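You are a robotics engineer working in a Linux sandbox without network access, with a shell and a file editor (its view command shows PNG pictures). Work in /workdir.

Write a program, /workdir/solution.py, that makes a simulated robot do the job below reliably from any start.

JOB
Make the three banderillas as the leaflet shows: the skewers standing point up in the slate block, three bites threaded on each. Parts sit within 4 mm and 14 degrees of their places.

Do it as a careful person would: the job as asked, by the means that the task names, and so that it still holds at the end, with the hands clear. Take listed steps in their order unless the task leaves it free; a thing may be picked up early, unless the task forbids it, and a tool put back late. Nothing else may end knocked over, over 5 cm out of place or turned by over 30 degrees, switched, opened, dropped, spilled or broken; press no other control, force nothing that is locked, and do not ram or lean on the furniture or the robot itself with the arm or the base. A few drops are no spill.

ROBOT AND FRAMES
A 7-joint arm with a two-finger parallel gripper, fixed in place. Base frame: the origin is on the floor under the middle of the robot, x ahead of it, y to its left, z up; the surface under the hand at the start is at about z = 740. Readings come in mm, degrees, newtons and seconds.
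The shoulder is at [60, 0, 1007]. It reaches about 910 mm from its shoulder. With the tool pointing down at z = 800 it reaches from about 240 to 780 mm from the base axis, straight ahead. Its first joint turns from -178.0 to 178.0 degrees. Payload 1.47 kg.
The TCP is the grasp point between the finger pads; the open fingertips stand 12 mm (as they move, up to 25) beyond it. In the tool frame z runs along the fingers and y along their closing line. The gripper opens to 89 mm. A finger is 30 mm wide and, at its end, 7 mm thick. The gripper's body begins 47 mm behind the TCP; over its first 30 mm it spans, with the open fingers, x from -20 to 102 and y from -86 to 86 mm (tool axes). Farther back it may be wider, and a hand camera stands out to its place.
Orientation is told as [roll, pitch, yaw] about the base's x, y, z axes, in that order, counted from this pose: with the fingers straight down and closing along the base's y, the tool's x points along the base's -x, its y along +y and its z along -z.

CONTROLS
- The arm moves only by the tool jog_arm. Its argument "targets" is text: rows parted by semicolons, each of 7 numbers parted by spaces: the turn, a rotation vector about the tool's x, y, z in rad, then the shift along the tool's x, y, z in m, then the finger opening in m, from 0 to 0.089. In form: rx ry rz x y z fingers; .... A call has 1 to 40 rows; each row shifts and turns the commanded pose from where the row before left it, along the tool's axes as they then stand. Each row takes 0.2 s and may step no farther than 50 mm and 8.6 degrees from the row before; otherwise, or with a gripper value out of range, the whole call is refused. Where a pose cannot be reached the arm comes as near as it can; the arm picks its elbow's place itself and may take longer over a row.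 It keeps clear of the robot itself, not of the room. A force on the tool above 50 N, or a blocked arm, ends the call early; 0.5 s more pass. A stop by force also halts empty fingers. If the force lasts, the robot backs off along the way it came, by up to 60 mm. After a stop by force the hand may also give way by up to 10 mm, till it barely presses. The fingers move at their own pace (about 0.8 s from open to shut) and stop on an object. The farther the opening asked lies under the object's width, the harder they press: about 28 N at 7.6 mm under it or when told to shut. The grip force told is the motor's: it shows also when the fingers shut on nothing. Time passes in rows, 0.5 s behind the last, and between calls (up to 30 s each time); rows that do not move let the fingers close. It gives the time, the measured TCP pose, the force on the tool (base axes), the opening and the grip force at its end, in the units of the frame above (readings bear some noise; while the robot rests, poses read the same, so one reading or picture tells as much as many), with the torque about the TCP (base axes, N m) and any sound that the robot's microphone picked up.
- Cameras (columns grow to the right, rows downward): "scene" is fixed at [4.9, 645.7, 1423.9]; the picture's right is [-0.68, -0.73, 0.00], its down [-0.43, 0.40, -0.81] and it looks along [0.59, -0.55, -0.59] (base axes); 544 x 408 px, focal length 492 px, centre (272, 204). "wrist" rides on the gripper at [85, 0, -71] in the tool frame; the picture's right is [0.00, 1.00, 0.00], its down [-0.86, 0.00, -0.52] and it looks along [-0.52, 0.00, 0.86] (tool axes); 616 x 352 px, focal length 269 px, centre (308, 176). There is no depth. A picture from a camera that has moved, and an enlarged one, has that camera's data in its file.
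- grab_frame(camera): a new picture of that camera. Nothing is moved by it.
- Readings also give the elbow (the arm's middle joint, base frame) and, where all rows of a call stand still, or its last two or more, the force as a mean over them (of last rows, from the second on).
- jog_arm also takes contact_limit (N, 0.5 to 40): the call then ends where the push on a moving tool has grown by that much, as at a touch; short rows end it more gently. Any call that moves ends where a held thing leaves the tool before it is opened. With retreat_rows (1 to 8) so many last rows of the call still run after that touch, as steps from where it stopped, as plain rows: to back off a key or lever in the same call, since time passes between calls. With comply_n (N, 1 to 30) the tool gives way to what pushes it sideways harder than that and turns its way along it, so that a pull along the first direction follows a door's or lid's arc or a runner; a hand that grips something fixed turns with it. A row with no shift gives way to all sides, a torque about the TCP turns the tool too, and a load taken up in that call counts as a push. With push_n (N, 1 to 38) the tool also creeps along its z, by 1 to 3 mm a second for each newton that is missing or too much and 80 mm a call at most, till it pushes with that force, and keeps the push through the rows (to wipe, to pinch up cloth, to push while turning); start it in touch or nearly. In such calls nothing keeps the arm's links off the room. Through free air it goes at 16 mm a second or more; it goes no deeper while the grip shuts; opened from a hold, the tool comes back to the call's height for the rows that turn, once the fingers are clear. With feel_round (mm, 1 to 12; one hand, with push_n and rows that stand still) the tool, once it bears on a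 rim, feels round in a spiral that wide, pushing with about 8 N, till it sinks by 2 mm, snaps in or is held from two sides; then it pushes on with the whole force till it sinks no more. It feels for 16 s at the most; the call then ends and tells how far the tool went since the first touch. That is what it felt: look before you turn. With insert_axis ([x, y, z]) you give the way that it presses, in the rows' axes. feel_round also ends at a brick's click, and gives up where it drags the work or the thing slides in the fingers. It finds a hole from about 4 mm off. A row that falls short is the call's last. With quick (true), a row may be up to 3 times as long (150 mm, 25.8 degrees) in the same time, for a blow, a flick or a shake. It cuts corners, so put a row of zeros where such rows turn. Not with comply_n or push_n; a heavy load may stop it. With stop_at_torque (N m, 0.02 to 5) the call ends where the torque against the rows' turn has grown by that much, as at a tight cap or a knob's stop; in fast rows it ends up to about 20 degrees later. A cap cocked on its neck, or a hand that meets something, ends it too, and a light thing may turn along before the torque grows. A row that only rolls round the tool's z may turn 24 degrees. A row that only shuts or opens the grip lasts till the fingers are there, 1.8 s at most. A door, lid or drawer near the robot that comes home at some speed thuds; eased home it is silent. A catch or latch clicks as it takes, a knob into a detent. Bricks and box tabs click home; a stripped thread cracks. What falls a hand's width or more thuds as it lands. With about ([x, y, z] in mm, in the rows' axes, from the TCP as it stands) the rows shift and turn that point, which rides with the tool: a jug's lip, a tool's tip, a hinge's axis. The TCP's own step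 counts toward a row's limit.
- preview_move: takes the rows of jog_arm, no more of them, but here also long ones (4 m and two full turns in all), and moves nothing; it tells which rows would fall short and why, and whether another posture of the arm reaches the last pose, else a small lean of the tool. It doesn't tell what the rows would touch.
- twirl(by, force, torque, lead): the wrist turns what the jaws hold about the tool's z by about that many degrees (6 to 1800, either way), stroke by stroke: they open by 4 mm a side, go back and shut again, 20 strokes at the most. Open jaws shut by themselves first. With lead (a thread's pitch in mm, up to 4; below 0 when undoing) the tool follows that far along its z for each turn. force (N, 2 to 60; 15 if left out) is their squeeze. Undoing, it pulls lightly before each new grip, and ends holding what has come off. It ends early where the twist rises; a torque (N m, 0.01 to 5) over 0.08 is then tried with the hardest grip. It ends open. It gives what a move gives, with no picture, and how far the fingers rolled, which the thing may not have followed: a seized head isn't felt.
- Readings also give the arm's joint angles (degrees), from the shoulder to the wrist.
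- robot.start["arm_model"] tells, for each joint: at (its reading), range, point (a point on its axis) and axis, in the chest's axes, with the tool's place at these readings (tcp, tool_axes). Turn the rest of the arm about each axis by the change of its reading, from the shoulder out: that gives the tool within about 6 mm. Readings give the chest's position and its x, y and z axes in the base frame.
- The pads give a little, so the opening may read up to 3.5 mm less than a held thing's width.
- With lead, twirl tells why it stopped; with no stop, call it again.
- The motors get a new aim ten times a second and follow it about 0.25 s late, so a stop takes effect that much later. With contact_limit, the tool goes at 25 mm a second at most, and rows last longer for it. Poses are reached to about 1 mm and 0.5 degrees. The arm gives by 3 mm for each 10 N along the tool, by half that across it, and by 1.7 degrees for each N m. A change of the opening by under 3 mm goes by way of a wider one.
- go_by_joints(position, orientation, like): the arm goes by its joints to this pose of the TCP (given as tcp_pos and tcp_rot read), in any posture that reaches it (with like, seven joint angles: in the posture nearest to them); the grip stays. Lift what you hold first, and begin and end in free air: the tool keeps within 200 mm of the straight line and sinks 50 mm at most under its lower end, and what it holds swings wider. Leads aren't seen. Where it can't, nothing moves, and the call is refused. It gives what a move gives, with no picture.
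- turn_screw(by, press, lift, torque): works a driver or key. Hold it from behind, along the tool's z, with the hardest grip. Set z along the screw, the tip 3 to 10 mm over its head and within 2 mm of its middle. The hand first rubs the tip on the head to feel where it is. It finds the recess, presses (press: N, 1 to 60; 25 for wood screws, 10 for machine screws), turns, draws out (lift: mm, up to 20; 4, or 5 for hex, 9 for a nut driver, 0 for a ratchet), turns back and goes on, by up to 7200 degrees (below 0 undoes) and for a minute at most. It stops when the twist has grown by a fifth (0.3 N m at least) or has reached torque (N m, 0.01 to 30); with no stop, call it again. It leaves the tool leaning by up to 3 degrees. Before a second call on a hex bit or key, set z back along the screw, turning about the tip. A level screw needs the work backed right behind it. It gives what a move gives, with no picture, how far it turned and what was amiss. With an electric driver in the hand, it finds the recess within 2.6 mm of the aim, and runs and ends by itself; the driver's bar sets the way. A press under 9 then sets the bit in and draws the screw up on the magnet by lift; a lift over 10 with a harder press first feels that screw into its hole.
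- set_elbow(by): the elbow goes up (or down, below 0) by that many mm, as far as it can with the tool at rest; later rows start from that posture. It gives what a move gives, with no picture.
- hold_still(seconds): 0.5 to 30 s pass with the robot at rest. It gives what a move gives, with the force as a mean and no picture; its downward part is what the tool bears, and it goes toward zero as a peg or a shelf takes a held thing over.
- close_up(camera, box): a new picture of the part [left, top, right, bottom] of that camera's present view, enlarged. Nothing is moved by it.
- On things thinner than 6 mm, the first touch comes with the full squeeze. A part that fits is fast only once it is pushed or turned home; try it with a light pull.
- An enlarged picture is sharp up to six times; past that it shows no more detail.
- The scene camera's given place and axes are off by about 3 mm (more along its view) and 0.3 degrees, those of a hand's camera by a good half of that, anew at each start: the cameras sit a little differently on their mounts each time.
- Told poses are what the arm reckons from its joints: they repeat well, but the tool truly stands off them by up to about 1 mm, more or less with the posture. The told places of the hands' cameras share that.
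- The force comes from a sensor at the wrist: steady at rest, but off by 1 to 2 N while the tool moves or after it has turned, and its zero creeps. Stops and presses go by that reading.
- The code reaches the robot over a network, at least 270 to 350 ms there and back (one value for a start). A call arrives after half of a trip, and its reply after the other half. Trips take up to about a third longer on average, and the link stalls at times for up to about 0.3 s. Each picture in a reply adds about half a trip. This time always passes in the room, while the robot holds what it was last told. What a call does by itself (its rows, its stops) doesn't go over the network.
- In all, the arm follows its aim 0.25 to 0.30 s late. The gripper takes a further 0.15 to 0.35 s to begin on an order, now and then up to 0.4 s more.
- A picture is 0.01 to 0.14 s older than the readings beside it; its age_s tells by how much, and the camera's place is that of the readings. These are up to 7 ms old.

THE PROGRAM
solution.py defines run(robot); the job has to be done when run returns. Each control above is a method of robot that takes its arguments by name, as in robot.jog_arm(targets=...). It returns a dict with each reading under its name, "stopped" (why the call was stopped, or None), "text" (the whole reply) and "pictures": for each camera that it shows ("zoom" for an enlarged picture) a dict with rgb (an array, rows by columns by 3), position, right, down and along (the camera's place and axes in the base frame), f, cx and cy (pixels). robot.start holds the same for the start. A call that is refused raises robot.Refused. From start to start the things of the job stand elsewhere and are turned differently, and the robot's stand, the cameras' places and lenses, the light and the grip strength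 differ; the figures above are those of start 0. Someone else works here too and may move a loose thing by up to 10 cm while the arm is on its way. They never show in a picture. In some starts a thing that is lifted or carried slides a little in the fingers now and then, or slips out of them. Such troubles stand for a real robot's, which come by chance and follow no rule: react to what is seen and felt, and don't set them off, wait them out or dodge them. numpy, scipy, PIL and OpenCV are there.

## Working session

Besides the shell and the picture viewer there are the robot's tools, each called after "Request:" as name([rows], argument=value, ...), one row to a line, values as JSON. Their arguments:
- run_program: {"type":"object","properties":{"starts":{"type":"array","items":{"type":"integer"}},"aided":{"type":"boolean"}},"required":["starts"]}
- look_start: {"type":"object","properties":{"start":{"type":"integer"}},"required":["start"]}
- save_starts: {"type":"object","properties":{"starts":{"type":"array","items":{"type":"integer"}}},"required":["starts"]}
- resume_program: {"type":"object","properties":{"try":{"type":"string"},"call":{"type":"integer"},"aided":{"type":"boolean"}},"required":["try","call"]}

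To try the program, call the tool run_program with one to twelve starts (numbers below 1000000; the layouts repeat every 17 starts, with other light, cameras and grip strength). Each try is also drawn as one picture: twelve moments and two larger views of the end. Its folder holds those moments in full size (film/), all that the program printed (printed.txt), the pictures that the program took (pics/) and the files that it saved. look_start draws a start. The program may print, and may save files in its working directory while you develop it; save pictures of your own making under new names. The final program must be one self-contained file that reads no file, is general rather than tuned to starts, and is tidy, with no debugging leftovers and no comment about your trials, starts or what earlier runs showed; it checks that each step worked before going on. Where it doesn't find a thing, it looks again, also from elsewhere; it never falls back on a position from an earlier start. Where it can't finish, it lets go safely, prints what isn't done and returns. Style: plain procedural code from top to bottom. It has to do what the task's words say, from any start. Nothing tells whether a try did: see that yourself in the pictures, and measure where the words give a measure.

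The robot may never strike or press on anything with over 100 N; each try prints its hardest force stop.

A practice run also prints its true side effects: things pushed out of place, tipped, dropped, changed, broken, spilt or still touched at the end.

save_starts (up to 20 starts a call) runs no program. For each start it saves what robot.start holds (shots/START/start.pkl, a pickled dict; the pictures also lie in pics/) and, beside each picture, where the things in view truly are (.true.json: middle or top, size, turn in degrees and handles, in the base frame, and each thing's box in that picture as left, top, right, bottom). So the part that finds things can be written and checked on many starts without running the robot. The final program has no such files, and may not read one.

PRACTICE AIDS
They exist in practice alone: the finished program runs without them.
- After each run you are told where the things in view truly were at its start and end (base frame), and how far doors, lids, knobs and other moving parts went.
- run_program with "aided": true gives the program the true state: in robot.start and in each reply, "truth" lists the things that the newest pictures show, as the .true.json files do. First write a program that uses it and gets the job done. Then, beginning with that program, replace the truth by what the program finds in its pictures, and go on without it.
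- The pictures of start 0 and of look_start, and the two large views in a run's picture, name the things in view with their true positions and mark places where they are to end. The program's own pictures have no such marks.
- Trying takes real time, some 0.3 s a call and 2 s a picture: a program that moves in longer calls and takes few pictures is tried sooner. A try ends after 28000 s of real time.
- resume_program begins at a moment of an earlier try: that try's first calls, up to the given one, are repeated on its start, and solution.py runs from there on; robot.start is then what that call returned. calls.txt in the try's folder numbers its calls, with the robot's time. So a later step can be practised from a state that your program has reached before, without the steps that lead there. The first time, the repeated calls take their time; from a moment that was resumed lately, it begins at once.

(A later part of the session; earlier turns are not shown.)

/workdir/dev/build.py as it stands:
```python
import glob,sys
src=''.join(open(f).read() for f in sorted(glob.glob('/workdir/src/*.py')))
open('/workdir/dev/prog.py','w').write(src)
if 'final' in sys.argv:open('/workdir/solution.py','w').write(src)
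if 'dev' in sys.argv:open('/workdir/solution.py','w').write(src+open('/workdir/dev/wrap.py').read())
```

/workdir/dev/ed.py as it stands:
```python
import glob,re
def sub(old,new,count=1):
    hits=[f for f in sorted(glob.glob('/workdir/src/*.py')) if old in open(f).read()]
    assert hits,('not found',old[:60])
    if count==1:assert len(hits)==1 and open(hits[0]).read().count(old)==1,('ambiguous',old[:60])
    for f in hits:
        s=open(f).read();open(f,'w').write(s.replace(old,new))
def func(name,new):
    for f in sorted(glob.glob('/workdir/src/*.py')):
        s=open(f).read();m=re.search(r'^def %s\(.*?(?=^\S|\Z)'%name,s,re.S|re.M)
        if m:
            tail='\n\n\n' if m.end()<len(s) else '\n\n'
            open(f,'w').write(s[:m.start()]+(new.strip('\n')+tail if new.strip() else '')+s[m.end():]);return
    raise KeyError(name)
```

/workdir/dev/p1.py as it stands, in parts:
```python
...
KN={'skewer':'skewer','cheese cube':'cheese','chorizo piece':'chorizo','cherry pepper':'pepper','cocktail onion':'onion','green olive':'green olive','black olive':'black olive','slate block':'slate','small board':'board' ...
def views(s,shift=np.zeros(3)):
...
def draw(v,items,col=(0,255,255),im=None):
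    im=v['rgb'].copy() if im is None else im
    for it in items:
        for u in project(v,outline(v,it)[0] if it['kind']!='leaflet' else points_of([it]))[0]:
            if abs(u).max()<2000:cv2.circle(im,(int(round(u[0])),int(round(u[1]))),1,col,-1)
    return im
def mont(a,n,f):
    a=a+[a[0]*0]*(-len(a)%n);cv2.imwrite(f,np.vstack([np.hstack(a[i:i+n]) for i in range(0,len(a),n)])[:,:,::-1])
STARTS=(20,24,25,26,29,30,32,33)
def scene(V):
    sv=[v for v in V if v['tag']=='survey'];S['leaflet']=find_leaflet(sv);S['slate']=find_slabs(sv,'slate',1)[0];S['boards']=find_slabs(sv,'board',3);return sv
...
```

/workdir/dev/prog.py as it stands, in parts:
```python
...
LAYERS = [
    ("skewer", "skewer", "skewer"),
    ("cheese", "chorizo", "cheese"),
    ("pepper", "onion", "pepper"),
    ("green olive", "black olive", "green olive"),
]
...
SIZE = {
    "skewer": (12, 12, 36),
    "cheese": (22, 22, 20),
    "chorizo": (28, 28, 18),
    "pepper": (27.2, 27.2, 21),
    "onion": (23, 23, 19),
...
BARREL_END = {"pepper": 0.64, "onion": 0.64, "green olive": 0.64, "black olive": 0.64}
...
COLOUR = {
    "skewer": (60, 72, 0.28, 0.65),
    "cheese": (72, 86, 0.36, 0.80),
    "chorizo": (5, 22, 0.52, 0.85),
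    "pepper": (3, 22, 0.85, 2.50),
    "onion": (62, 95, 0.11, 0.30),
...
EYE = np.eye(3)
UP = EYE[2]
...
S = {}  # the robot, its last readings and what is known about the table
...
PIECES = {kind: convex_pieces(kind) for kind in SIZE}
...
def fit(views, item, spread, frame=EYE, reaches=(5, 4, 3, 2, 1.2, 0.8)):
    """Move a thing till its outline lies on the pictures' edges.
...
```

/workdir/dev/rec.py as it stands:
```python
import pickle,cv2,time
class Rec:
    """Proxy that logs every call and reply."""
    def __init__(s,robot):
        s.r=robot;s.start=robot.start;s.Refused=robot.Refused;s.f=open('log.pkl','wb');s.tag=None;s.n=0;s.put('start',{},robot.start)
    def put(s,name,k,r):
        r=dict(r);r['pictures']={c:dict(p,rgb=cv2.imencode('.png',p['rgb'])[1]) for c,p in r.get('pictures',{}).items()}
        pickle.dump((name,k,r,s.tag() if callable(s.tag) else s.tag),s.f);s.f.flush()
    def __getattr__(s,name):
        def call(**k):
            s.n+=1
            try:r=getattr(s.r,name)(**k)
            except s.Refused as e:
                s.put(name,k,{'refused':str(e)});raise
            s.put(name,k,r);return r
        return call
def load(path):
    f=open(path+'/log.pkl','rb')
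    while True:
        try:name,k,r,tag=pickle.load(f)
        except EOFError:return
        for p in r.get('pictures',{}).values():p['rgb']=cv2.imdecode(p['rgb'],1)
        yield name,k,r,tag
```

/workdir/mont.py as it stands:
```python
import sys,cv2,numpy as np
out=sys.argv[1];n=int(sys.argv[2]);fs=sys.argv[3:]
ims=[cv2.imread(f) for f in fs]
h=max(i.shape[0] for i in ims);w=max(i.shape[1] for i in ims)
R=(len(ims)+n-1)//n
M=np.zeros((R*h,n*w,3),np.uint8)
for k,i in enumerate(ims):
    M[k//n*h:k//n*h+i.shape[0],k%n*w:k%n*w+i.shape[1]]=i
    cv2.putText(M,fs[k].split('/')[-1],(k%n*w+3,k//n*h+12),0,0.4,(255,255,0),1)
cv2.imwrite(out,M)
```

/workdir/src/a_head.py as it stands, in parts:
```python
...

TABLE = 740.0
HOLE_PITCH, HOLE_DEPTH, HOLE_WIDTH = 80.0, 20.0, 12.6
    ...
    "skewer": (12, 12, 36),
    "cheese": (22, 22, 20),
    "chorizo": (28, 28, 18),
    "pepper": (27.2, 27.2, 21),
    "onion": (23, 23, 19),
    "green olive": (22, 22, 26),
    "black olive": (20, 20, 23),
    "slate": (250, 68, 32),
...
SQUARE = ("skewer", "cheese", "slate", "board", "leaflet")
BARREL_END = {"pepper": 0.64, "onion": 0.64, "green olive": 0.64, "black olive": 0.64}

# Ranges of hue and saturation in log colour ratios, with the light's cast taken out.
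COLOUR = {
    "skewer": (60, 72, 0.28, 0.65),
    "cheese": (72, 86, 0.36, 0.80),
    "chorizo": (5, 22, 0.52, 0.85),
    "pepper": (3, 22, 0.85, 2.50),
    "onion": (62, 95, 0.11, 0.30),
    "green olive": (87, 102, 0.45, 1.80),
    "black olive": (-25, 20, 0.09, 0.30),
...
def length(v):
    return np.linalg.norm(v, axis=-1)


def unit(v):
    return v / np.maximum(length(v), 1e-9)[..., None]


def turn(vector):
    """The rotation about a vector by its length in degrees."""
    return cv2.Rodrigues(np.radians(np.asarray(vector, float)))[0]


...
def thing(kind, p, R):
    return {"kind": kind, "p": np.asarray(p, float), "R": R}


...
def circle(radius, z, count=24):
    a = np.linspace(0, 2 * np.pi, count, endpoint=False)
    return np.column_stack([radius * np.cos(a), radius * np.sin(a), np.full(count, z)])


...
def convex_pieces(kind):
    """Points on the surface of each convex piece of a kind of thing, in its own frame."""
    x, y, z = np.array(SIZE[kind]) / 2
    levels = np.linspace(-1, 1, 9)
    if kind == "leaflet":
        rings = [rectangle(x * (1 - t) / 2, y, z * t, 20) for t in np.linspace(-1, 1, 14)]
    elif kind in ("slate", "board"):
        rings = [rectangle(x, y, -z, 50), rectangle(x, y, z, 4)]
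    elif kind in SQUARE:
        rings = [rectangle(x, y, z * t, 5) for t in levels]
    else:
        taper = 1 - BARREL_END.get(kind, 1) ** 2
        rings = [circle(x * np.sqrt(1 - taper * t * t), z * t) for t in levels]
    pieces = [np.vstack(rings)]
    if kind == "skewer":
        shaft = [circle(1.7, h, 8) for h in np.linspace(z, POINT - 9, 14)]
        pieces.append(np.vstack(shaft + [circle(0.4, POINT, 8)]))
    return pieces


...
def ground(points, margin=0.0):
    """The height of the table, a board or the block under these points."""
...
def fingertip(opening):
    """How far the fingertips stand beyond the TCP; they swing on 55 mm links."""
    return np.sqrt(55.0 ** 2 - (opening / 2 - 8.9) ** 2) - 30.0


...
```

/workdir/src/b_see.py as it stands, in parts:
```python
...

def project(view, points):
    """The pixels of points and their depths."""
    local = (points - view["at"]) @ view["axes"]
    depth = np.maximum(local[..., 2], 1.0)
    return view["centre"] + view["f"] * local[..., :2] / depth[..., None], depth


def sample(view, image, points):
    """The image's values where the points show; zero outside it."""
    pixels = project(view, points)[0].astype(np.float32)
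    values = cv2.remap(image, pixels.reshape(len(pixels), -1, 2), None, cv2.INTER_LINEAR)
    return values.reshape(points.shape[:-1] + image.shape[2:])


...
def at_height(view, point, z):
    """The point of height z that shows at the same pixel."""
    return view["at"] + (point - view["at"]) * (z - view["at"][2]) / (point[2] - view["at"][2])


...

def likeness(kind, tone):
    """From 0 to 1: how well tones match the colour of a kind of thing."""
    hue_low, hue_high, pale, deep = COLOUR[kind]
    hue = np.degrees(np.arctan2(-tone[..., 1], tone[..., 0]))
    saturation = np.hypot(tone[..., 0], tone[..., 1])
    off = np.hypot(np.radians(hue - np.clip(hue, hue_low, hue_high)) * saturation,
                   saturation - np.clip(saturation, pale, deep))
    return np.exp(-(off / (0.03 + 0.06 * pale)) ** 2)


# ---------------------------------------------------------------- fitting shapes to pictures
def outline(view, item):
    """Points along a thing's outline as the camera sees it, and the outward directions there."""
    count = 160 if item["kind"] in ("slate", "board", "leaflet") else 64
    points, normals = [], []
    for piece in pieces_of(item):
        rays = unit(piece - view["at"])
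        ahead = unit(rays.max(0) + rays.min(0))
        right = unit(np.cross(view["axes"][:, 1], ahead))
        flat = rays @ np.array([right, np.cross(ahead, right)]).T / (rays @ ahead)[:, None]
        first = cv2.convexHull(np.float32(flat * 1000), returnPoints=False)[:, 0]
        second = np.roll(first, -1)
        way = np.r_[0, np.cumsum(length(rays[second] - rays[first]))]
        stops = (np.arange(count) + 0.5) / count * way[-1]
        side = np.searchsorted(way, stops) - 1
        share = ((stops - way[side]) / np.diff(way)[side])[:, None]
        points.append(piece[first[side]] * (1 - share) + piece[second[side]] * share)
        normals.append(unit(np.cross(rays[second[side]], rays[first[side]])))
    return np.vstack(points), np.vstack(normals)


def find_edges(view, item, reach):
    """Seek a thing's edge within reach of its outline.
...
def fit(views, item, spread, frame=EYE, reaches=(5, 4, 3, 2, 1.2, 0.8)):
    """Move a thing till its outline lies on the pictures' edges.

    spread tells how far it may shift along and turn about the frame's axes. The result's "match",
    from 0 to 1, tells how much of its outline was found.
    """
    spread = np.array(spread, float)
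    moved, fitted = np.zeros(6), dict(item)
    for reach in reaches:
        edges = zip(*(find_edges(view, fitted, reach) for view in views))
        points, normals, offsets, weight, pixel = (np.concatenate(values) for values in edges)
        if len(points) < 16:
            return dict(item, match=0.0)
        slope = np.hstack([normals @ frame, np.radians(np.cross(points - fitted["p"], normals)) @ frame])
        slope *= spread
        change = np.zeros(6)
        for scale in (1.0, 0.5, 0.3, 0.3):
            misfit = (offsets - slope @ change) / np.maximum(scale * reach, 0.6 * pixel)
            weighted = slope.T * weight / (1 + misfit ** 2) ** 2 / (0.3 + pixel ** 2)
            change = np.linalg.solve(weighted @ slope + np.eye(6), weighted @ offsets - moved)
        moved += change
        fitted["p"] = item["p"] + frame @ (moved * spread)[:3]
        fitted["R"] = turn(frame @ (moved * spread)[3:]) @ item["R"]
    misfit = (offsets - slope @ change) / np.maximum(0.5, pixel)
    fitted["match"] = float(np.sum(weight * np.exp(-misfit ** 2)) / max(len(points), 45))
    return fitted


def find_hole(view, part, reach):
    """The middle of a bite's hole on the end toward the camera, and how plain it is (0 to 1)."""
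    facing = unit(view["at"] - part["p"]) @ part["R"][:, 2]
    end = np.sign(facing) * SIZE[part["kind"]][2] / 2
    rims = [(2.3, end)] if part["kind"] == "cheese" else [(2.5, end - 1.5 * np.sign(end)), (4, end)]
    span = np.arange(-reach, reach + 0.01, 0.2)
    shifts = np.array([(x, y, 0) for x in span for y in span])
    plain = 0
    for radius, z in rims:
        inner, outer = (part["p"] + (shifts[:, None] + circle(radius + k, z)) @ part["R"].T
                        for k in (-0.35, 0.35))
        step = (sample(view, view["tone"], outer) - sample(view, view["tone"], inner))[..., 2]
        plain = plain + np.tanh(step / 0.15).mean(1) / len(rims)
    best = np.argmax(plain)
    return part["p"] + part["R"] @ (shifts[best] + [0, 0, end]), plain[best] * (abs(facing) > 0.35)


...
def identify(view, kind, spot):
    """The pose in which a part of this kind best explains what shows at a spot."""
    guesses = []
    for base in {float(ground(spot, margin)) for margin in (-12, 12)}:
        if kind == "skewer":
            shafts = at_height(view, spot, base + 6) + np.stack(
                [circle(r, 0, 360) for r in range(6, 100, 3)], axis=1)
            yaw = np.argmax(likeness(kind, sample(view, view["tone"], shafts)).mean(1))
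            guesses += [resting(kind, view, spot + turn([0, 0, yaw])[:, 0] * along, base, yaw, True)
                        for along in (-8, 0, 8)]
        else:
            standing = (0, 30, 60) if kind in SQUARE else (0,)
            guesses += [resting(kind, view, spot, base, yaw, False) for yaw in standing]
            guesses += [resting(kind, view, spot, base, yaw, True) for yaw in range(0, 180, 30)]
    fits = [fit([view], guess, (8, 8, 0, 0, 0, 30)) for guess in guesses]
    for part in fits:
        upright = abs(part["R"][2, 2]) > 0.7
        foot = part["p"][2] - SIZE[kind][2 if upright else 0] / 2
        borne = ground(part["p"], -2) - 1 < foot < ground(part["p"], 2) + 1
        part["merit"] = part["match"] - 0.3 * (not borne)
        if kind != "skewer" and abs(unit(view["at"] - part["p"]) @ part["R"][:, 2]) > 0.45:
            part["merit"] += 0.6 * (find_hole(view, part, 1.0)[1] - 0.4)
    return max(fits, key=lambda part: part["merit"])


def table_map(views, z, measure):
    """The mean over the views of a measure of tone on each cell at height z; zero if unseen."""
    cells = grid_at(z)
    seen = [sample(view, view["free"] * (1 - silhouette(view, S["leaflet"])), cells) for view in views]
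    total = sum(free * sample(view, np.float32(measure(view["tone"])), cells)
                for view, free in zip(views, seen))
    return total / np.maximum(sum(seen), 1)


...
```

View /workdir/pics/a.png

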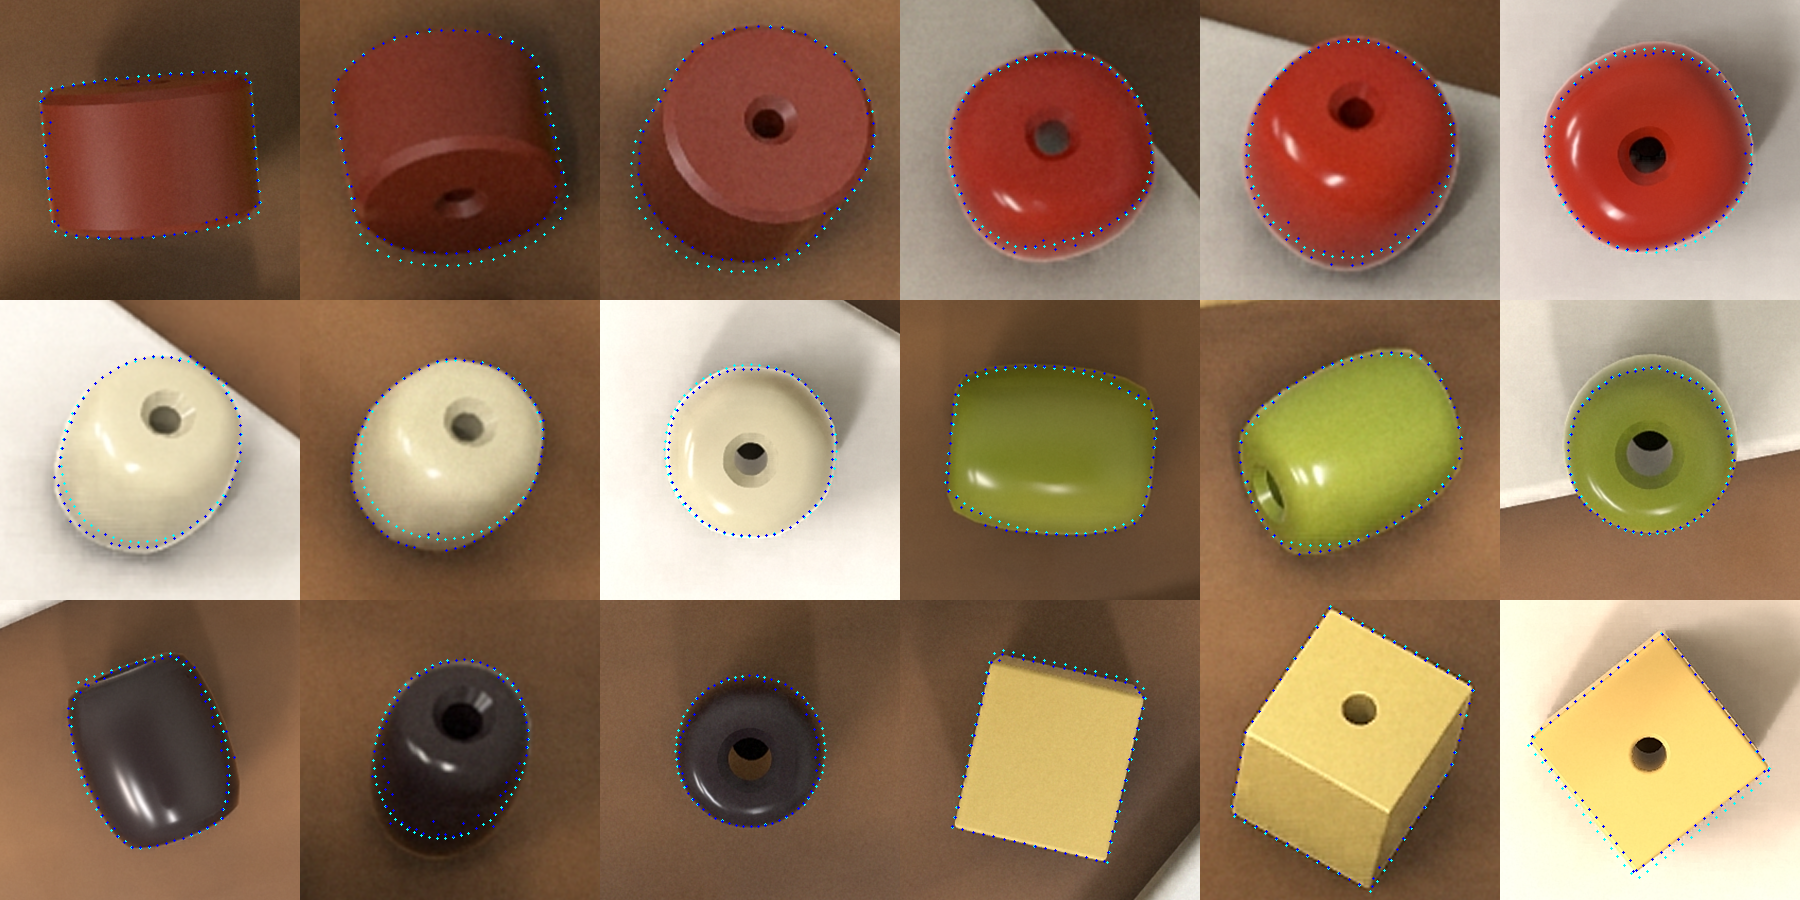

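```bash
cd /workdir; cat > /tmp/e.py <<'E'
import sys;sys.path.insert(0,'/workdir/dev')
from ed import *
sub('''    else:
        taper = 1 - BARREL_END.get(kind, 1) ** 2
''','''    elif kind == "chorizo":
        rings = [circle(x, (z - 1.3) * t) for t in levels] + [circle(x - 1.3, h) for h in (-z, z)]
    else:
        taper = 1 - BARREL_END[kind] ** 2
''')
sub('''        step = (sample(view, view["tone"], outer) - sample(view, view["tone"], inner))[..., 2]
        plain = plain + np.tanh(step / 0.15).mean(1) / len(rims)
''','''        step = sample(view, view["tone"], outer) - sample(view, view["tone"], inner)
        plain = plain + np.tanh((length(step) / 0.12) ** 2).mean(1) / len(rims)
''')
sub('find_hole(view, part, 1.0)[1] - 0.4','find_hole(view, part, 1.6)[1] - 0.4')
E
python /tmp/e.py; python dev/build.py
cat > dev/p4.py <<'E'
from p1 import *
D={}
for s in STARTS:
    V,T=views(s);scene(V)
    for v in V:
        if v['tag'][0] not in('far','near'):continue
        t=v['tag'][1];k=KN[t['name']];c=np.array(t['centre'])
        if k=='skewer':continue
        if sample(v,v['free'],c[None]+circle(12,0)).min()<.5:continue
        if 45<t['tilt']<135:f=identify(v,k,at_height(v,c,752.))
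        else:f=thing(k,[c[0],c[1],t['foot_top_z'][0]+SIZE[k][2]/2],turn([0,0,t['yaw']]))
        D.setdefault(k,[]).append((v,fit([v],f,(8,8,0,0,0,30))))
for k,d in D.items():
    s0=SIZE[k];out=[]
    for e in((.64,.7,.74,.78,.82,.86) if k in BARREL_END else(0,)):
        for dr in(-.8,-.4,0,.4):
            for dh in(-1.6,-.8,0):
                SIZE[k]=(s0[0]+dr,s0[0]+dr,s0[2]+dh);BARREL_END[k]=e;PIECES[k]=convex_pieces(k)
                out.append((round(np.mean([fit([v],f,(8,8,0,0,0,30),reaches=(2,1.2,.8))['match'] for v,f in d]).item(),3),e,dr,dh))
    print(k,sorted(out)[::-1][:2],[o for o in sorted(out)[::-1] if o[3]==0][:2],'holes',np.sort([find_hole(v,f,1.6)[1] for v,f in d if f['R'][2,2]>.9]).round(2)[[0,1,-1]])
E
python dev/p4.py
```

```text
black olive [(0.627, 0.82, -0.8, -0.8), (0.617, 0.82, -0.4, -1.6)] [(0.603, 0.64, -0.8, 0), (0.593, 0.78, -0.4, 0)] holes [0.86 0.89 0.96]
cheese [(0.823, 0, -0.4, 0), (0.801, 0, 0, -0.8)] [(0.823, 0, -0.4, 0), (0.775, 0, 0, 0)] holes [1. 1. 1.]
pepper [(0.613, 0.7, 0.4, -0.8), (0.612, 0.74, 0.4, -1.6)] [(0.607, 0.7, 0.4, 0), (0.601, 0.7, 0, 0)] holes [0.85 0.85 0.98]
green olive [(0.738, 0.78, 0, -1.6), (0.72, 0.74, 0, -0.8)] [(0.691, 0.74, 0, 0), (0.674, 0.7, 0, 0)] holes [0.88 0.89 0.98]
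chorizo [(0.642, 0, -0.4, 0), (0.615, 0, 0, 0)] [(0.642, 0, -0.4, 0), (0.615, 0, 0, 0)] holes [0.37 0.75 0.84]
onion [(0.732, 0.82, 0, -1.6), (0.726, 0.78, 0, 0)] [(0.726, 0.78, 0, 0), (0.687, 0.74, 0.4, 0)] holes [0.49 0.51 0.68]
```

```bash
cd /workdir; cat > /tmp/e.py <<'E'
import sys;sys.path.insert(0,'/workdir/dev')
from ed import *
sub('{"pepper": 0.64, "onion": 0.64, "green olive": 0.64, "black olive": 0.64}','{"pepper": 0.70, "onion": 0.78, "green olive": 0.74, "black olive": 0.76}')
sub('(27.2, 27.2, 21)','(27.6, 27.6, 21)');sub('(28, 28, 18)','(27.7, 27.7, 18)');sub('(22, 22, 20)','(21.8, 21.8, 20)');sub('(20, 20, 23)','(19.6, 19.6, 23)')
sub('''    rims = [(2.3, end)] if part["kind"] == "cheese" else [(2.5, end - 1.5 * np.sign(end)), (4, end)]
''','''    rims = [(radius, end - depth * np.sign(end)) for radius, depth in HOLE_RIMS[part["kind"]]]
''')
sub('''
# Ranges of hue''','''
# Radius and depth of the edges that show in each bite's hole.
HOLE_RIMS = {
    "cheese": [(2.3, 0)],
    "chorizo": [(2.2, 1.3)],
    "pepper": [(2.4, 1.5), (3.8, 0)],
    "onion": [(2.2, 1.4)],
    "green olive": [(2.9, 1.5), (4.3, 0)],
    "black olive": [(2.7, 1.5), (4.2, 0)],
}

# Ranges of hue''')
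E
python /tmp/e.py; python dev/build.py
cat > dev/p2.py <<'E'
from p1 import *
import builtins
last=[]
def mx(*a,**k):
    if 'key' in k and isinstance(a[0],list) and isinstance(a[0][0],dict):last[:]=a[0]
    return builtins.max(*a,**k)
prog.max=mx
ims=[];res={}
for s in STARTS:
    V,T=views(s);scene(V)
    for v in V:
        if v['tag'][0] not in('far','near'):continue
        t=v['tag'][1];k=KN[t['name']];c=np.array(t['centre'])
        if k=='skewer':c=c+44*turn([0,0,t['yaw']])[:,0]
        if sample(v,v['free'],c[None]+circle(12,0)).min()<.5:continue
        other={'skewer':'cheese','cheese':'skewer','pepper':'chorizo','chorizo':'pepper','green olive':'cheese','onion':'cheese','black olive':'chorizo'}[k]
        o=identify(v,other,at_height(v,c,752.))['merit']
        t0=time.time();f=identify(v,k,at_height(v,c,752.));e=f['p']-c
        ly=abs(f['R'][2,2])<.5;tl=45<t['tilt']<135
        g=builtins.max(x['merit'] for x in last if (abs(x['R'][2,2])<.5)==tl);b=builtins.max([x['merit'] for x in last if (abs(x['R'][2,2])<.5)!=tl]+[0])
        res.setdefault(k,[]).append((f['match'],f['merit'],length(e),g-b,f['merit']-o))
        if g-b<.15 or length(e)>5.5:
            print(s,k,v['tag'][0],e.round(1),ly,tl,round(f['match'],2),round(g,2),round(b,2));ims.append(draw(v,[f]))
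for k,r in res.items():print(k,len(r),np.nanmin(r,0).round(2),np.nanmean(r,0).round(2))
if ims:mont(ims[:9],3,'pics/a.png')
E
python dev/p2.py 2>&1 | tail -40
```

```text
25 black olive near [-0.2  1.3  2.5] False True 0.32 0.42 0.42
29 green olive near [ -1.6   1.6 -10. ] False False 0.77 0.78 0.29
32 chorizo far [ 1.4 -0.5  0. ] False False 0.43 0.45 0.39
skewer 24 [0.7  0.7  0.45 0.7  0.51] [0.81 0.81 2.85 0.81 0.65]
black olive 12 [ 0.32  0.42  1.3  -0.01  0.18] [0.58 0.85 2.43 0.47 0.59]
cheese 21 [0.6  0.6  0.65 0.23 0.53] [0.83 1.1  2.2  0.51 1.  ]
pepper 18 [ 0.36  0.69  0.83  0.27 -0.06] [0.61 0.93 2.77 0.37 0.33]
green olive 19 [0.64 0.65 0.72 0.27 0.32] [0.72 0.87 2.87 0.51 0.44]
chorizo 7 [ 0.43  0.45  1.49  0.06 -0.1 ] [0.64 0.9  2.45 0.45 0.42]
onion 11 [0.51 0.86 1.09 0.53 0.39] [0.73 1.09 2.25 0.69 0.7 ]
```

View /workdir/pics/a.png

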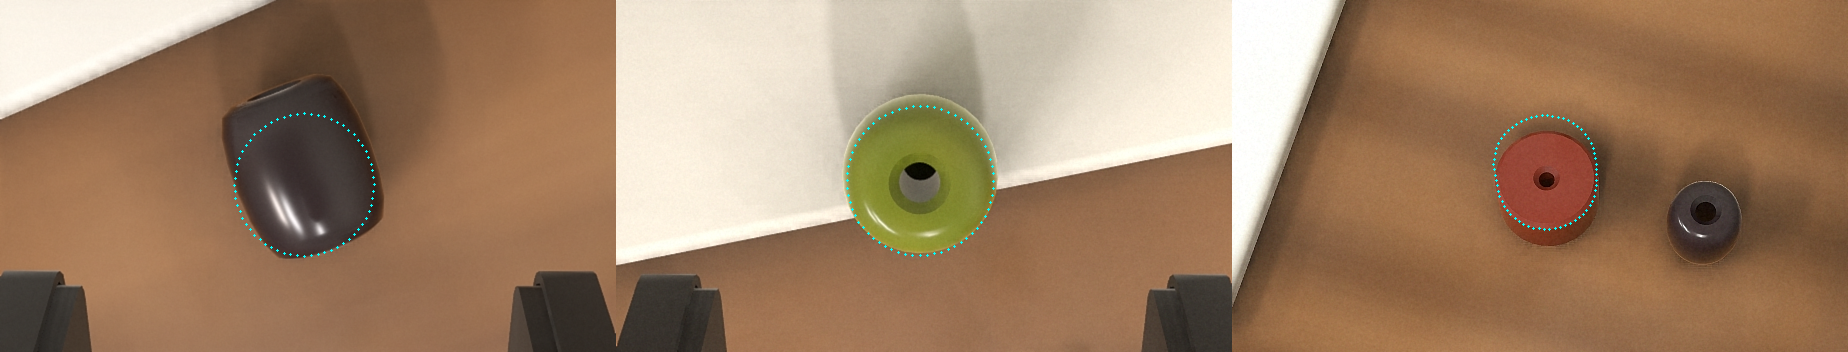

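```bash
cd /workdir; cat > /tmp/e.py <<'E'
import sys;sys.path.insert(0,'/workdir/dev')
from ed import *
func('likeness','''
def likeness(kind, tone):
    """From 0 to 1: how well tones match a kind's colour, which deepens in the shade."""
    hue_low, hue_high, pale, deep = COLOUR[kind]
    hue = np.degrees(np.arctan2(-tone[..., 1], tone[..., 0]))
    saturation = np.hypot(tone[..., 0], tone[..., 1])
    off = np.hypot(np.radians(hue - np.clip(hue, hue_low, hue_high)) * saturation,
                   np.maximum(pale - saturation, 0)) / (0.03 + 0.06 * pale)
    return np.exp(-off ** 2 - (np.maximum(saturation / deep - 1, 0) / 0.35) ** 2)
''')
func('find_hole','''
def presence(view, item):
    """How much more of a thing's colour shows just inside its outline than just outside.

    None if too little of it is in view.
    """
    points, normals = outline(view, item)
    points, normals = points[:64], normals[:64]
    free = sample(view, view["free"], points) > 0.99
    if free.mean() < 0.8:
        return None
    inside, outside = (likeness(item["kind"], sample(view, view["tone"], points + k * normals))
                       for k in (-2.5, 2.5))
    return float(np.mean((inside - outside)[free]))


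def find_hole(view, part, reach):
    """The middle of a bite's hole on the end toward the camera, and how plain it is (0 to 1)."""
    side = np.sign((view["at"] - part["p"]) @ part["R"][:, 2])
    end = SIZE[part["kind"]][2] / 2
    span = np.arange(-reach, reach + 0.01, 0.2)
    shifts = np.array([(x, y, 0) for x in span for y in span])
    radial = circle(0.35, 0)
    plain = []
    for radius, depth in HOLE_RIMS[part["kind"]]:
        rim = shifts[:, None] + circle(radius, side * (end - depth))
        steps = []
        for way in (radial, np.cross(UP, radial)):
            one, other = (sample(view, view["tone"], part["p"] + (rim + k * way) @ part["R"].T)
                          for k in (-1, 1))
            steps.append(length(one - other) ** 2)
        across, along = steps
        plain.append(np.mean((across - along) / (across + along + 0.005), axis=1))
    plain = np.mean(plain, axis=0)
    best = np.argmax(plain)
    return part["p"] + part["R"] @ (shifts[best] + UP * side * end), float(plain[best])
''')
sub('''        borne = ground(part["p"], -2) - 1 < foot < ground(part["p"], 2) + 1
        part["merit"] = part["match"] - 0.3 * (not borne)
''','''        borne = abs(foot - ground(part["p"], SIZE[kind][0] / 4)) < 1
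        part["merit"] = (part["match"] + (presence(view, part) or 0)) / 2 - 0.2 * (not borne)
''')
sub('''0.6 * (find_hole(view, part, 1.6)[1] - 0.4)''','''0.4 * (min(find_hole(view, part, 1.6)[1], 0.7) - 0.4)''')
sub('''    misfit = (offsets - slope @ change) / np.maximum(0.5, pixel)
''','''    misfit = (offsets - slope @ change) / np.maximum(0.8 if item["kind"] in BARREL_END else 0.5, pixel)
''')
E
python /tmp/e.py; python dev/build.py; sed -i 's/g-b<.15/g-b<.1/' dev/p2.py; python dev/p2.py 2>&1 | tail -20
cat > dev/p5.py <<'E'
from p1 import *
# camera error per run from true places (translation + rotation, tool frame), then the fingers' edges
from scipy.optimize import least_squares
ims=[]
for s in STARTS:
    V,T=views(s);scene(V);obs=[]
    for v in V:
        if v['tag'][0] not in('far','near'):continue
        t=v['tag'][1];k=KN[t['name']];c=np.array(t['centre'])
        if k=='skewer' or 45<t['tilt']<135 or sample(v,v['free'],c[None]+circle(12,0)).min()<.5:continue
        f=identify(v,k,at_height(v,c,752.));h,pl=find_hole(v,f,2.)
        obs.append((v,np.array([c[0],c[1],t['foot_top_z'][0]+SIZE[k][2]]),unit(h-v['at'])))
    def res(x):
        return np.r_[np.concatenate([np.cross(P-v['at']-v['R']@x[:3],turn(v['R']@x[3:])@d) for v,P,d in obs])/.5,x[:3]/2,x[3:]/.2]
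    r=least_squares(res,np.zeros(6));v=V[1]
    e=r.x[:3]+np.cross(np.radians(r.x[3:]),[-80,0,90])
    print(s,r.x.round(2),'rms',(r.fun[:-6].std()*.5).round(2),'at tips',e.round(1),'nominal',((v['at']-v['p'])@v['R']).round(1),v['w'],(v['axes'][:,2]@v['R']).round(3))
    im=v['rgb'].copy();im=np.clip(im*1.8,0,255).astype(np.uint8);w=v['w'];tip=fingertip(w)
    for sd in(1,-1):
        for P in([15,w/2,tip],[-15,w/2,tip],[15,w/2+7,tip],[15,w/2+7,tip-30],[-15,w/2,tip-20],[13,w/2+14,tip-16]):
            u=project(v,v['p']+v['R']@(np.array(P)*[1,sd,1]-e))[0];cv2.circle(im,tuple(u.round().astype(int).tolist()),2,(0,255,255),-1)
    ims.append(im)
mont(ims[:4],2,'pics/a.png')
E
python dev/p5.py
```

```text
30 cheese near [-1.7 -0.8  0. ] False False 0.76 1.0 0.9
32 pepper far [-2.4 -2.   0.5] False False 0.68 0.87 0.79
32 chorizo far [-2.1 -1.9  4.9] True False 0.39 0.45 0.69
33 cheese near [ 2.1 -0.1  0. ] False False 0.84 1.04 0.95
skewer 24 [0.7  0.66 0.45 0.66 0.58] [0.81 0.87 2.85 0.87 0.74]
black olive 12 [0.59 0.77 1.28 0.2  0.65] [0.68 0.89 2.4  0.38 0.8 ]
cheese 21 [0.6  0.79 0.65 0.09 0.61] [0.83 0.99 2.2  0.24 0.84]
pepper 18 [0.45 0.72 0.83 0.08 0.21] [0.69 0.87 2.77 0.13 0.45]
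green olive 19 [0.46 0.82 0.72 0.23 0.6 ] [0.78 0.95 2.42 0.42 0.68]
chorizo 7 [ 0.39  0.63  1.74 -0.25  0.32] [0.64 0.74 3.04 0.21 0.46]
onion 11 [0.57 0.87 1.09 0.2  0.71] [0.8  1.   2.25 0.26 0.85]
20 [ 1.41  1.33 -2.73  0.06  0.29  0.02] rms 0.16 at tips [ 1.9  1.2 -2.3] nominal [ 84.   -0.2 -70.4] 50.0 [-0.517 -0.001  0.856]
24 [ 2.26  1.29 -3.24  0.16  0.09 -0.08] rms 0.32 at tips [ 2.4  1.1 -3.1] nominal [ 85.1  -0.5 -69.9] 50.0 [-0.517 -0.001  0.856]
25 [-1.36  1.14 -1.87  0.07  0.06  0.08] rms 0.16 at tips [-1.3  0.9 -1.8] nominal [ 84.6  -0.2 -69.8] 49.9 [-0.518 -0.001  0.855]
26 [-1.78 -1.08  0.8  -0.02  0.1  -0.04] rms 0.26 at tips [-1.6 -1.   0.9] nominal [ 84.7   0.1 -69.6] 49.9 [-0.518  0.001  0.856]
29 [ 1.9   1.29 -3.55  0.16  0.05  0.03] rms 0.3 at tips [ 2.   1.  -3.5] nominal [ 84.6  -0.4 -70.1] 49.9 [-0.517  0.001  0.856]
30 [ 0.32 -2.01  1.56 -0.23  0.21 -0.15] rms 0.27 at tips [ 0.7 -1.4  1.9] nominal [ 84.7   0.4 -69.6] 50.1 [-0.518 -0.002  0.856]
32 [-0.07 -1.13  1.99 -0.01  0.43  0.05] rms 1.8 at tips [ 0.6 -1.2  2.6] nominal [ 84.3  -0.2 -70.3] 49.9 [-0.517  0.     0.856]
33 [-0.49  0.2  -2.36 -0.15 -0.13  0.03] rms 0.23 at tips [-0.7  0.4 -2.5] nominal [ 83.9  -0.1 -70.1] 50.0 [-0.517 -0.001  0.856]
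```

View /workdir/pics/a.png

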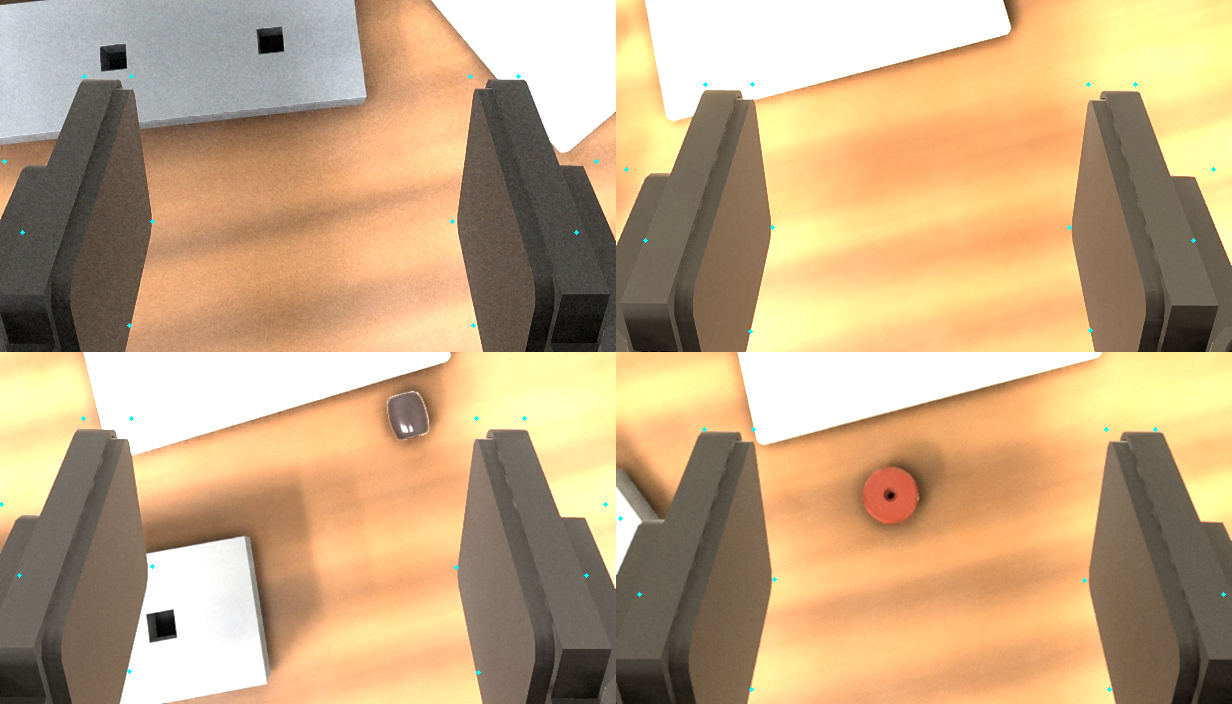

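```bash
cd /workdir; cat > /tmp/e.py <<'E'
import sys;sys.path.insert(0,'/workdir/dev')
from ed import *
sub('''def table_map(''','''def camera_error(view):
    """How far the camera sits from its told place (tool frame), from where the fingertips show."""
    half, tip = S["width"] / 2, fingertip(S["width"])
    finger = np.vstack([circle(radius, half + y)[:, [0, 2, 1]] + [x, 0, z]
                        for y, radius in ((0, 2), (2, 3), (7, 3))
                        for x in (-12, 12) for z in (tip - 3, tip - 42)])
    fingers = dict(thing("fingers", S["p"], S["R"]), pieces=[finger, finger * [1, -1, 1]])
    seen = fit([unmasked(view)], fingers, (4, 4, 4, 0, 0, 0), reaches=(4, 3, 2, 1.2, 0.8, 0.6))
    return (S["p"] - seen["p"]) @ S["R"] if seen["match"] > 0.4 else None


def table_map(''')
sub('''def project(''','''def unmasked(view):
    return dict(view, free=np.ones_like(view["free"]))


def project(''')
sub('count = 160 if item["kind"] in ("slate", "board", "leaflet") else 64','count = 64 if item["kind"] in PARTS else 160')
sub('''TABLE = 740.0''','''PARTS = [kind for layer in LAYERS for kind in layer]

TABLE = 740.0''')
sub(''']

PARTS''',''']
PARTS''')
E
python /tmp/e.py; python dev/build.py
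cat > dev/p6.py <<'E'
from p1 import *
for s in STARTS:
    V,T=views(s);o=[]
    for v in V[:2]:
        S.update(p=v['p'],R=v['R'],width=v['w']);o.append(camera_error(v))
    print(s,[x if x is None else x.round(1) for x in o])
    if s==32:
        scene(V);v=[v for v in V if v['tag'][0]=='far' and v['tag'][1]['name']=='chorizo piece'][0]
        f=thing('chorizo',v['tag'][1]['centre'],EYE);P,N,o,w,_=find_edges(v,f,5);print(o[::3].round(1),w[::3].round(1))
        print(likeness('chorizo',v['tone'][110:260:6,315]).round(2),v['tone'][215:255:6,315].round(2).tolist())
E
python dev/p6.py
```

```text
20 [array([ 0.4,  1. , -1.5]), array([ 0.6,  0.8, -1.8])]
24 [array([ 2.6,  0.5, -3.2]), array([ 2.3,  1. , -3.3])]
25 [array([-1.6,  1.1, -0.7]), array([-1.3,  1.3, -1.1])]
26 [array([-2.8, -0.9,  1.4]), array([-2.8, -1.2,  1.2])]
29 [array([ 0.8, -0.1, -2.5]), array([ 0.6, -0.1, -2.5])]
30 [array([-0.8, -1.1,  2.9]), array([-0.6, -1. ,  2.5])]
32 [array([ 1.3, -1.1,  1. ]), array([ 0.9, -1. ,  1.2])]
[ 1.1  0.3 -0.4 -0.9 -1.1 -1.4 -1.3 -1.2 -0.6 -0.5 -1.1 -2.1 -2.8 -3.
 -3.1 -3.  -2.7 -2.1 -1.3 -0.1  0.9  1.3] [1. 1. 1. 1. 1. 1. 1. 1. 1. 1. 1. 1. 1. 1. 1. 1. 1. 1. 1. 1. 1. 1.]
[0.   0.   0.   0.   1.   1.   1.   1.   1.   1.   1.   0.03 0.03 0.89
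 1.   1.   1.   1.   1.   1.   0.06 0.01 0.05 0.   0.  ] [[0.7200000286102295, -0.17000000178813934, -0.1899999976158142], [0.7699999809265137, -0.1899999976158142, -0.23999999463558197], [0.6700000166893005, -0.17000000178813934, -0.15000000596046448], [0.699999988079071, -0.41999998688697815, -0.5099999904632568], [0.6800000071525574, -0.3799999952316284, -0.49000000953674316], [0.5400000214576721, -0.3799999952316284, -0.3799999952316284], [0.3199999928474426, -0.3400000035762787, -0.05999999865889549]]
33 [array([-1.4,  0.7, -1.7]), array([-1.1,  0.7, -1.8])]
```

```bash
cd /workdir; cat > /tmp/e.py <<'E'
import sys;sys.path.insert(0,'/workdir/dev')
from ed import *
sub('"chorizo": (5, 22,','"chorizo": (5, 32,');sub('"pepper": (3, 22,','"pepper": (3, 28,');sub('"cheese": (72, 86','"cheese": (69, 86');sub('"green olive": (87,','"green olive": (84,')
sub('''0.4 * (min(find_hole(view, part, 1.6)[1], 0.7) - 0.4)''','''0.8 * (find_hole(view, part, 1.6)[1] - 0.5)''')
E
python /tmp/e.py; python dev/build.py
python - <<'E'
s=open('dev/p2.py').read()
s=s.replace("res.setdefault(k,[]).append((f['match'],f['merit'],length(e),g-b,f['merit']-o))","""vis=lambda x:k!='skewer' and abs(unit(v['at']-x['p'])@x['R'][:,2])>.45
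        res.setdefault(k,[]).append((f['match'],f['merit'],g-b,-o,find_hole(v,f,1.6)[1] if vis(f) else 1,-builtins.max([find_hole(v,x,1.6)[1] for x in last if vis(x) and (abs(x['R'][2,2])<.5)!=tl]+[0])))""").replace('g-b<.1 ','g-b<.2 ')
open('dev/p2.py','w').write(s)
E
python dev/p2.py 2>&1 | tail -20
```

```text
24 pepper far [-4.4 -0.1  0.5] False False 0.8 0.97 0.85
26 pepper far [ 0.1 -1.2  0.5] False False 0.94 1.13 0.96
29 green olive near [ -1.5   1.6 -10. ] False False 0.88 0.96 0.44
skewer 24 [ 0.7   0.66  0.66 -0.3   1.    0.  ] [ 0.81  0.87  0.87 -0.19  1.    0.  ]
black olive 12 [ 0.59  0.77  0.41 -0.13  0.66 -0.22] [ 0.68  0.99  0.54 -0.09  0.84 -0.08]
cheese 21 [ 0.64  0.81  0.36 -0.22  0.97 -0.18] [ 0.86  1.21  0.51 -0.15  0.98 -0.02]
pepper 18 [ 0.45  0.97  0.12 -0.82  0.66 -0.21] [ 0.79  1.12  0.26 -0.56  0.81 -0.07]
green olive 19 [ 0.76  0.87  0.51 -0.62  0.64 -0.22] [ 0.85  1.05  0.65 -0.37  0.89 -0.12]
chorizo 7 [ 0.7   0.79  0.52 -0.69  0.52 -0.37] [ 0.85  1.14  0.64 -0.47  0.9  -0.19]
onion 11 [ 0.57  1.1   0.46 -0.46  0.92 -0.08] [ 0.8   1.25  0.51 -0.32  0.96 -0.02]
```

```bash
cd /workdir; cat > /tmp/e.py <<'E'
import sys;sys.path.insert(0,'/workdir/dev')
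from ed import *
sub('''0.8 * (find_hole(view, part, 1.6)[1] - 0.5)''','''0.8 * (find_hole(view, part, 1.6)[1] - 0.4)''')
sub('0.2 * (not borne)','0.5 * (not borne)')
E
python /tmp/e.py; python dev/build.py; cut -c1-90 runs/003_start1/calls.txt | head -20; cut -c1-150 runs/003_start1/printed.txt | head -12; grep -h -o "el [0-9.]* .*" runs/0*/printed.txt | cut -d' ' -f3- | sort | uniq -c | sort -rn | head -8 | cut -c1-200
```

```text
1 0.9 s jog_arm
2 1.3 s preview_move
3 1.6 s preview_move
4 5.9 s go_by_joints
5 6.2 s grab_frame
6 7.5 s jog_arm
7 7.8 s close_up
8 8.3 s grab_frame
9 10.2 s jog_arm
10 10.5 s close_up
11 11.0 s grab_frame
12 12.7 s jog_arm
13 13.0 s close_up
14 13.5 s grab_frame
15 15.1 s jog_arm
16 15.4 s close_up
17 15.9 s grab_frame
18 22.4 s go_by_joints
19 24.5 s jog_arm
20 24.8 s close_up
/workdir/runs/003_start1 ['.link', 'solution.py', 'printed.txt', 'pics'] 3.13.15 (main, Aug  5 2026, 12:25:43) [GCC 15.3.0] 4.12.0 2 True
>> jog_arm {'targets': '0 0 0 0 0 0.02 0.089'} 0.56 <class 'dict'> ['stopped', 'text', 'time_s', 'tcp_pos', 'tcp_rot', 'ft_force', 'torque', 'width', 
time_s: 0.9
tcp_pos: [463.0, -44.3, 1046.3]
tcp_rot: [-0.1, 0.0, -0.1]
ft_force: [-0.2, 0.5, 0.2]
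torque: [-0.07, -0.02, 0.0]
width: 88.8
finger_force: 0.0
joint angles: [78.5, -44.3, -60.8, 116.1, -37.6, 89.5, -153.0]
elbow: [68.2, -192.1, 1234.9]
joints allow a turn about the tool's z of: [360.0, -40.0]
    131 None
      1 stopped in row 5: the force on the tool changed by as much as was asked; the commanded pose now lies on the row's line, as far along as the tool got
```

```bash
cd /workdir; ls runs/003_start1/pics/*zoom.png | tr '\n' ' '; a=runs/003_start1/pics; python mont.py pics/a.png 3 $a/007_zoom.png $(ls $a/*zoom.png | tail -2); grep -h "^move" runs/010_start1/printed.txt runs/011_start1/printed.txt | cut -c1-100 | head -24
```

```text
runs/003_start1/pics/008_zoom.png runs/003_start1/pics/011_zoom.png runs/003_start1/pics/015_zoom.png runs/003_start1/pics/018_zoom.png runs/003_start1/pics/023_zoom.png runs/003_start1/pics/025_zoom.png runs/003_start1/pics/028_zoom.png runs/003_start1/pics/030_zoom.png runs/003_start1/pics/031_zoom.png move err [0.4 0.4 0.4] 0.00 27.9 [674.7, 440.3, 890.9] [0.0, -25.0, 74.1] F [0.1, 0.1, -0.3] w 12.0 
move err [ 1.4 -0.4  1.7] 0.28 33.3 [515.3, 249.9, 942.1] [-35.2, 29.6, 153.2] F [0.4, 0.9, 1.1] w 1
move err [-1.2  0.2 -2. ] 0.22 35.3 [434.1, 210.1, 940.1] [-35.3, 29.8, 153.1] F [0.2, 0.1, -0.2] w 
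move err [-0.1 -0.3  0. ] 0.00 37.2 [354.0, 169.8, 940.1] [-35.3, 29.8, 153.1] F [-0.1, 0.1, 0.3] w 
move err [ 0.1  0.6 -0.4] 0.30 40.2 [514.2, 140.2, 824.6] [-0.5, 64.8, -115.4] F [0.4, 0.7, -0.1] w 
move err [ 0.5 -0.   0.2] 0.30 41.3 [514.6, 139.6, 814.2] [-0.1, 65.3, -115.1] F [0.3, 0.4, 0.2] w 1
move err [0.3 0.3 0.2] 0.10 45.9 [514.4, 139.9, 798.2] [0.0, 65.1, -115.0] F [0.0, -0.2, 0.1] w 12.0
move err [-0.3 -1.1  0.1] 0.14 50.7 [498.9, 105.9, 815.4] [0.1, 65.0, -114.9] F [0.3, -0.4, -0.3] w 
move err [0.4 1.  0.1] 0.10 51.5 [498.6, 107.2, 965.5] [0.4, 65.0, -114.7] F [-0.1, -0.1, 0.0] w 49.
move err [ 0.   0.7 -2.6] 14.12 54.1 [500.0, 100.7, 977.4] [-3.7, 12.3, -144.5] F [-0.3, -0.4, -0.2]
move err [ 0.4 -0.4  0.3] 0.50 63.6 [392.2, 187.6, 818.2] [0.3, 20.1, -130.3] F [0.1, -0.3, 0.6] w 4
move err [1.  0.2 0.1] 0.36 67.0 [392.8, 188.2, 768.0] [0.0, 19.7, -129.8] F [0.1, 0.1, -0.2] w 49.9
move err [-0.2 -0.1 -0.5] 0.22 71.0 [391.6, 187.9, 927.4] [0.0, 19.8, -129.9] F [0.1, 0.3, -0.6] w 0
move err [-0.5  0.   0.8] 0.14 73.9 [521.4, 156.6, 908.9] [0.0, 20.1, -114.9] F [0.0, 0.4, 0.5] w 0.
move err [ 0.9  0.4 24.8] 0.42 76.8 [522.8, 157.0, 898.9] [0.3, 20.3, -114.8] F [0.1, -0.1, 1.2] w 0
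move err [-0.8  0.2 -0.1] 0.10 81.8 [521.1, 156.4, 969.0] [0.1, 19.7, -115.3] F [-0.1, 0.0, 0.0] w 4
move err [ 0.4 -0.   0.7] 0.14 87.0 [530.4, 501.8, 829.1] [0.1, 20.1, -140.0] F [0.1, 0.1, 0.2] w 49
move err [-0.2  0.1  0.3] 0.14 90.4 [529.8, 501.9, 778.7] [0.1, 20.1, -140.0] F [-0.2, 0.1, 0.1] w 4
move err [ 0.8  0.5 -1.4] 0.28 94.8 [530.8, 502.3, 937.0] [-0.2, 19.8, -140.0] F [-0.3, 0.0, -0.7] w
move err [1.2 0.2 0.2] 0.46 98.4 [522.8, 156.1, 909.2] [0.1, 20.3, -115.3] F [0.0, 0.2, -0.3] w 26.4
move err [-0.8 -0.5  0. ] 0.40 102.1 [520.8, 155.4, 875.0] [0.1, 20.2, -115.3] F [0.3, 0.0, 0.0] w 2
move err [-0.6  0.   0. ] 0.32 106.7 [520.6, 155.6, 945.3] [0.1, 19.9, -114.8] F [0.2, -0.6, 0.3] w 
move err [-0.2 -0.5 -0.2] 0.36 111.3 [489.8, 293.3, 820.7] [-0.1, 20.1, -139.7] F [-0.3, 0.0, -0.1] 
move err [ 0.9 -0.3 -0.3] 0.41 114.6 [490.9, 293.5, 770.6] [0.4, 20.1, -140.0] F [0.0, -0.5, 0.2] w [ WARN:0@0.004] global loadsave.cpp:275 findDecoder imread_('runs/003_start1/pics/007_zoom.png'): can't open/read file: check file path/integrity
Traceback (most recent call last):
  File "/workdir/mont.py", line 4, in <module>
    h=max(i.shape[0] for i in ims);w=max(i.shape[1] for i in ims)
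  File "/workdir/mont.py", line 4, in <genexpr>
    h=max(i.shape[0] for i in ims);w=max(i.shape[1] for i in ims)
          ^^^^^^^
AttributeError: 'NoneType' object has no attribute 'shape'
```

View /workdir/pics/a.png

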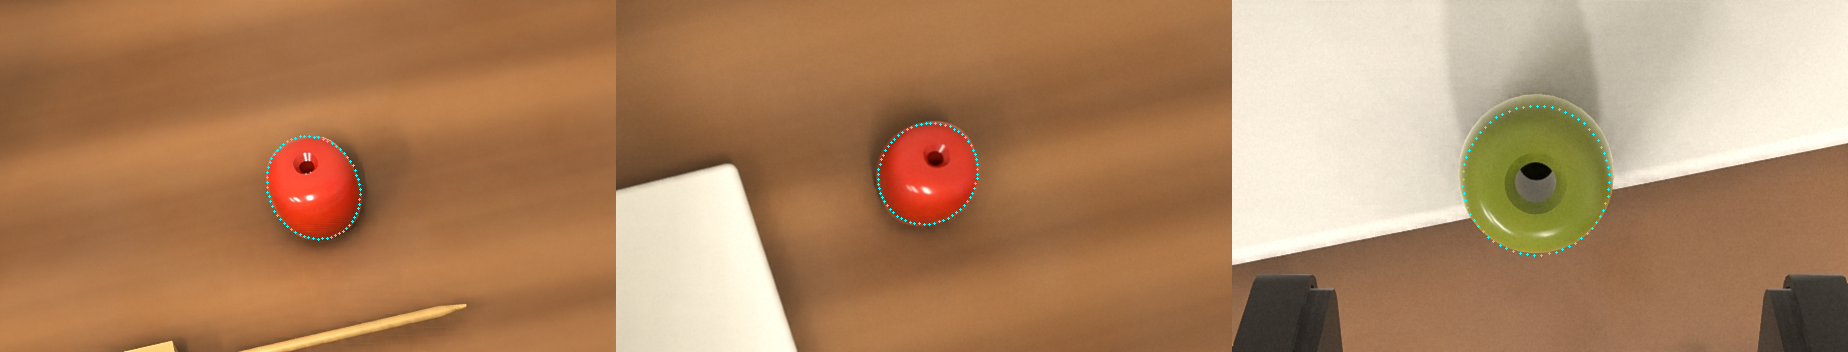

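```bash
cd /workdir; a=runs/003_start1/pics; python mont.py pics/a.png 3 $a/008_zoom.png $a/023_zoom.png $a/028_zoom.png
```

```text
(no output)
```

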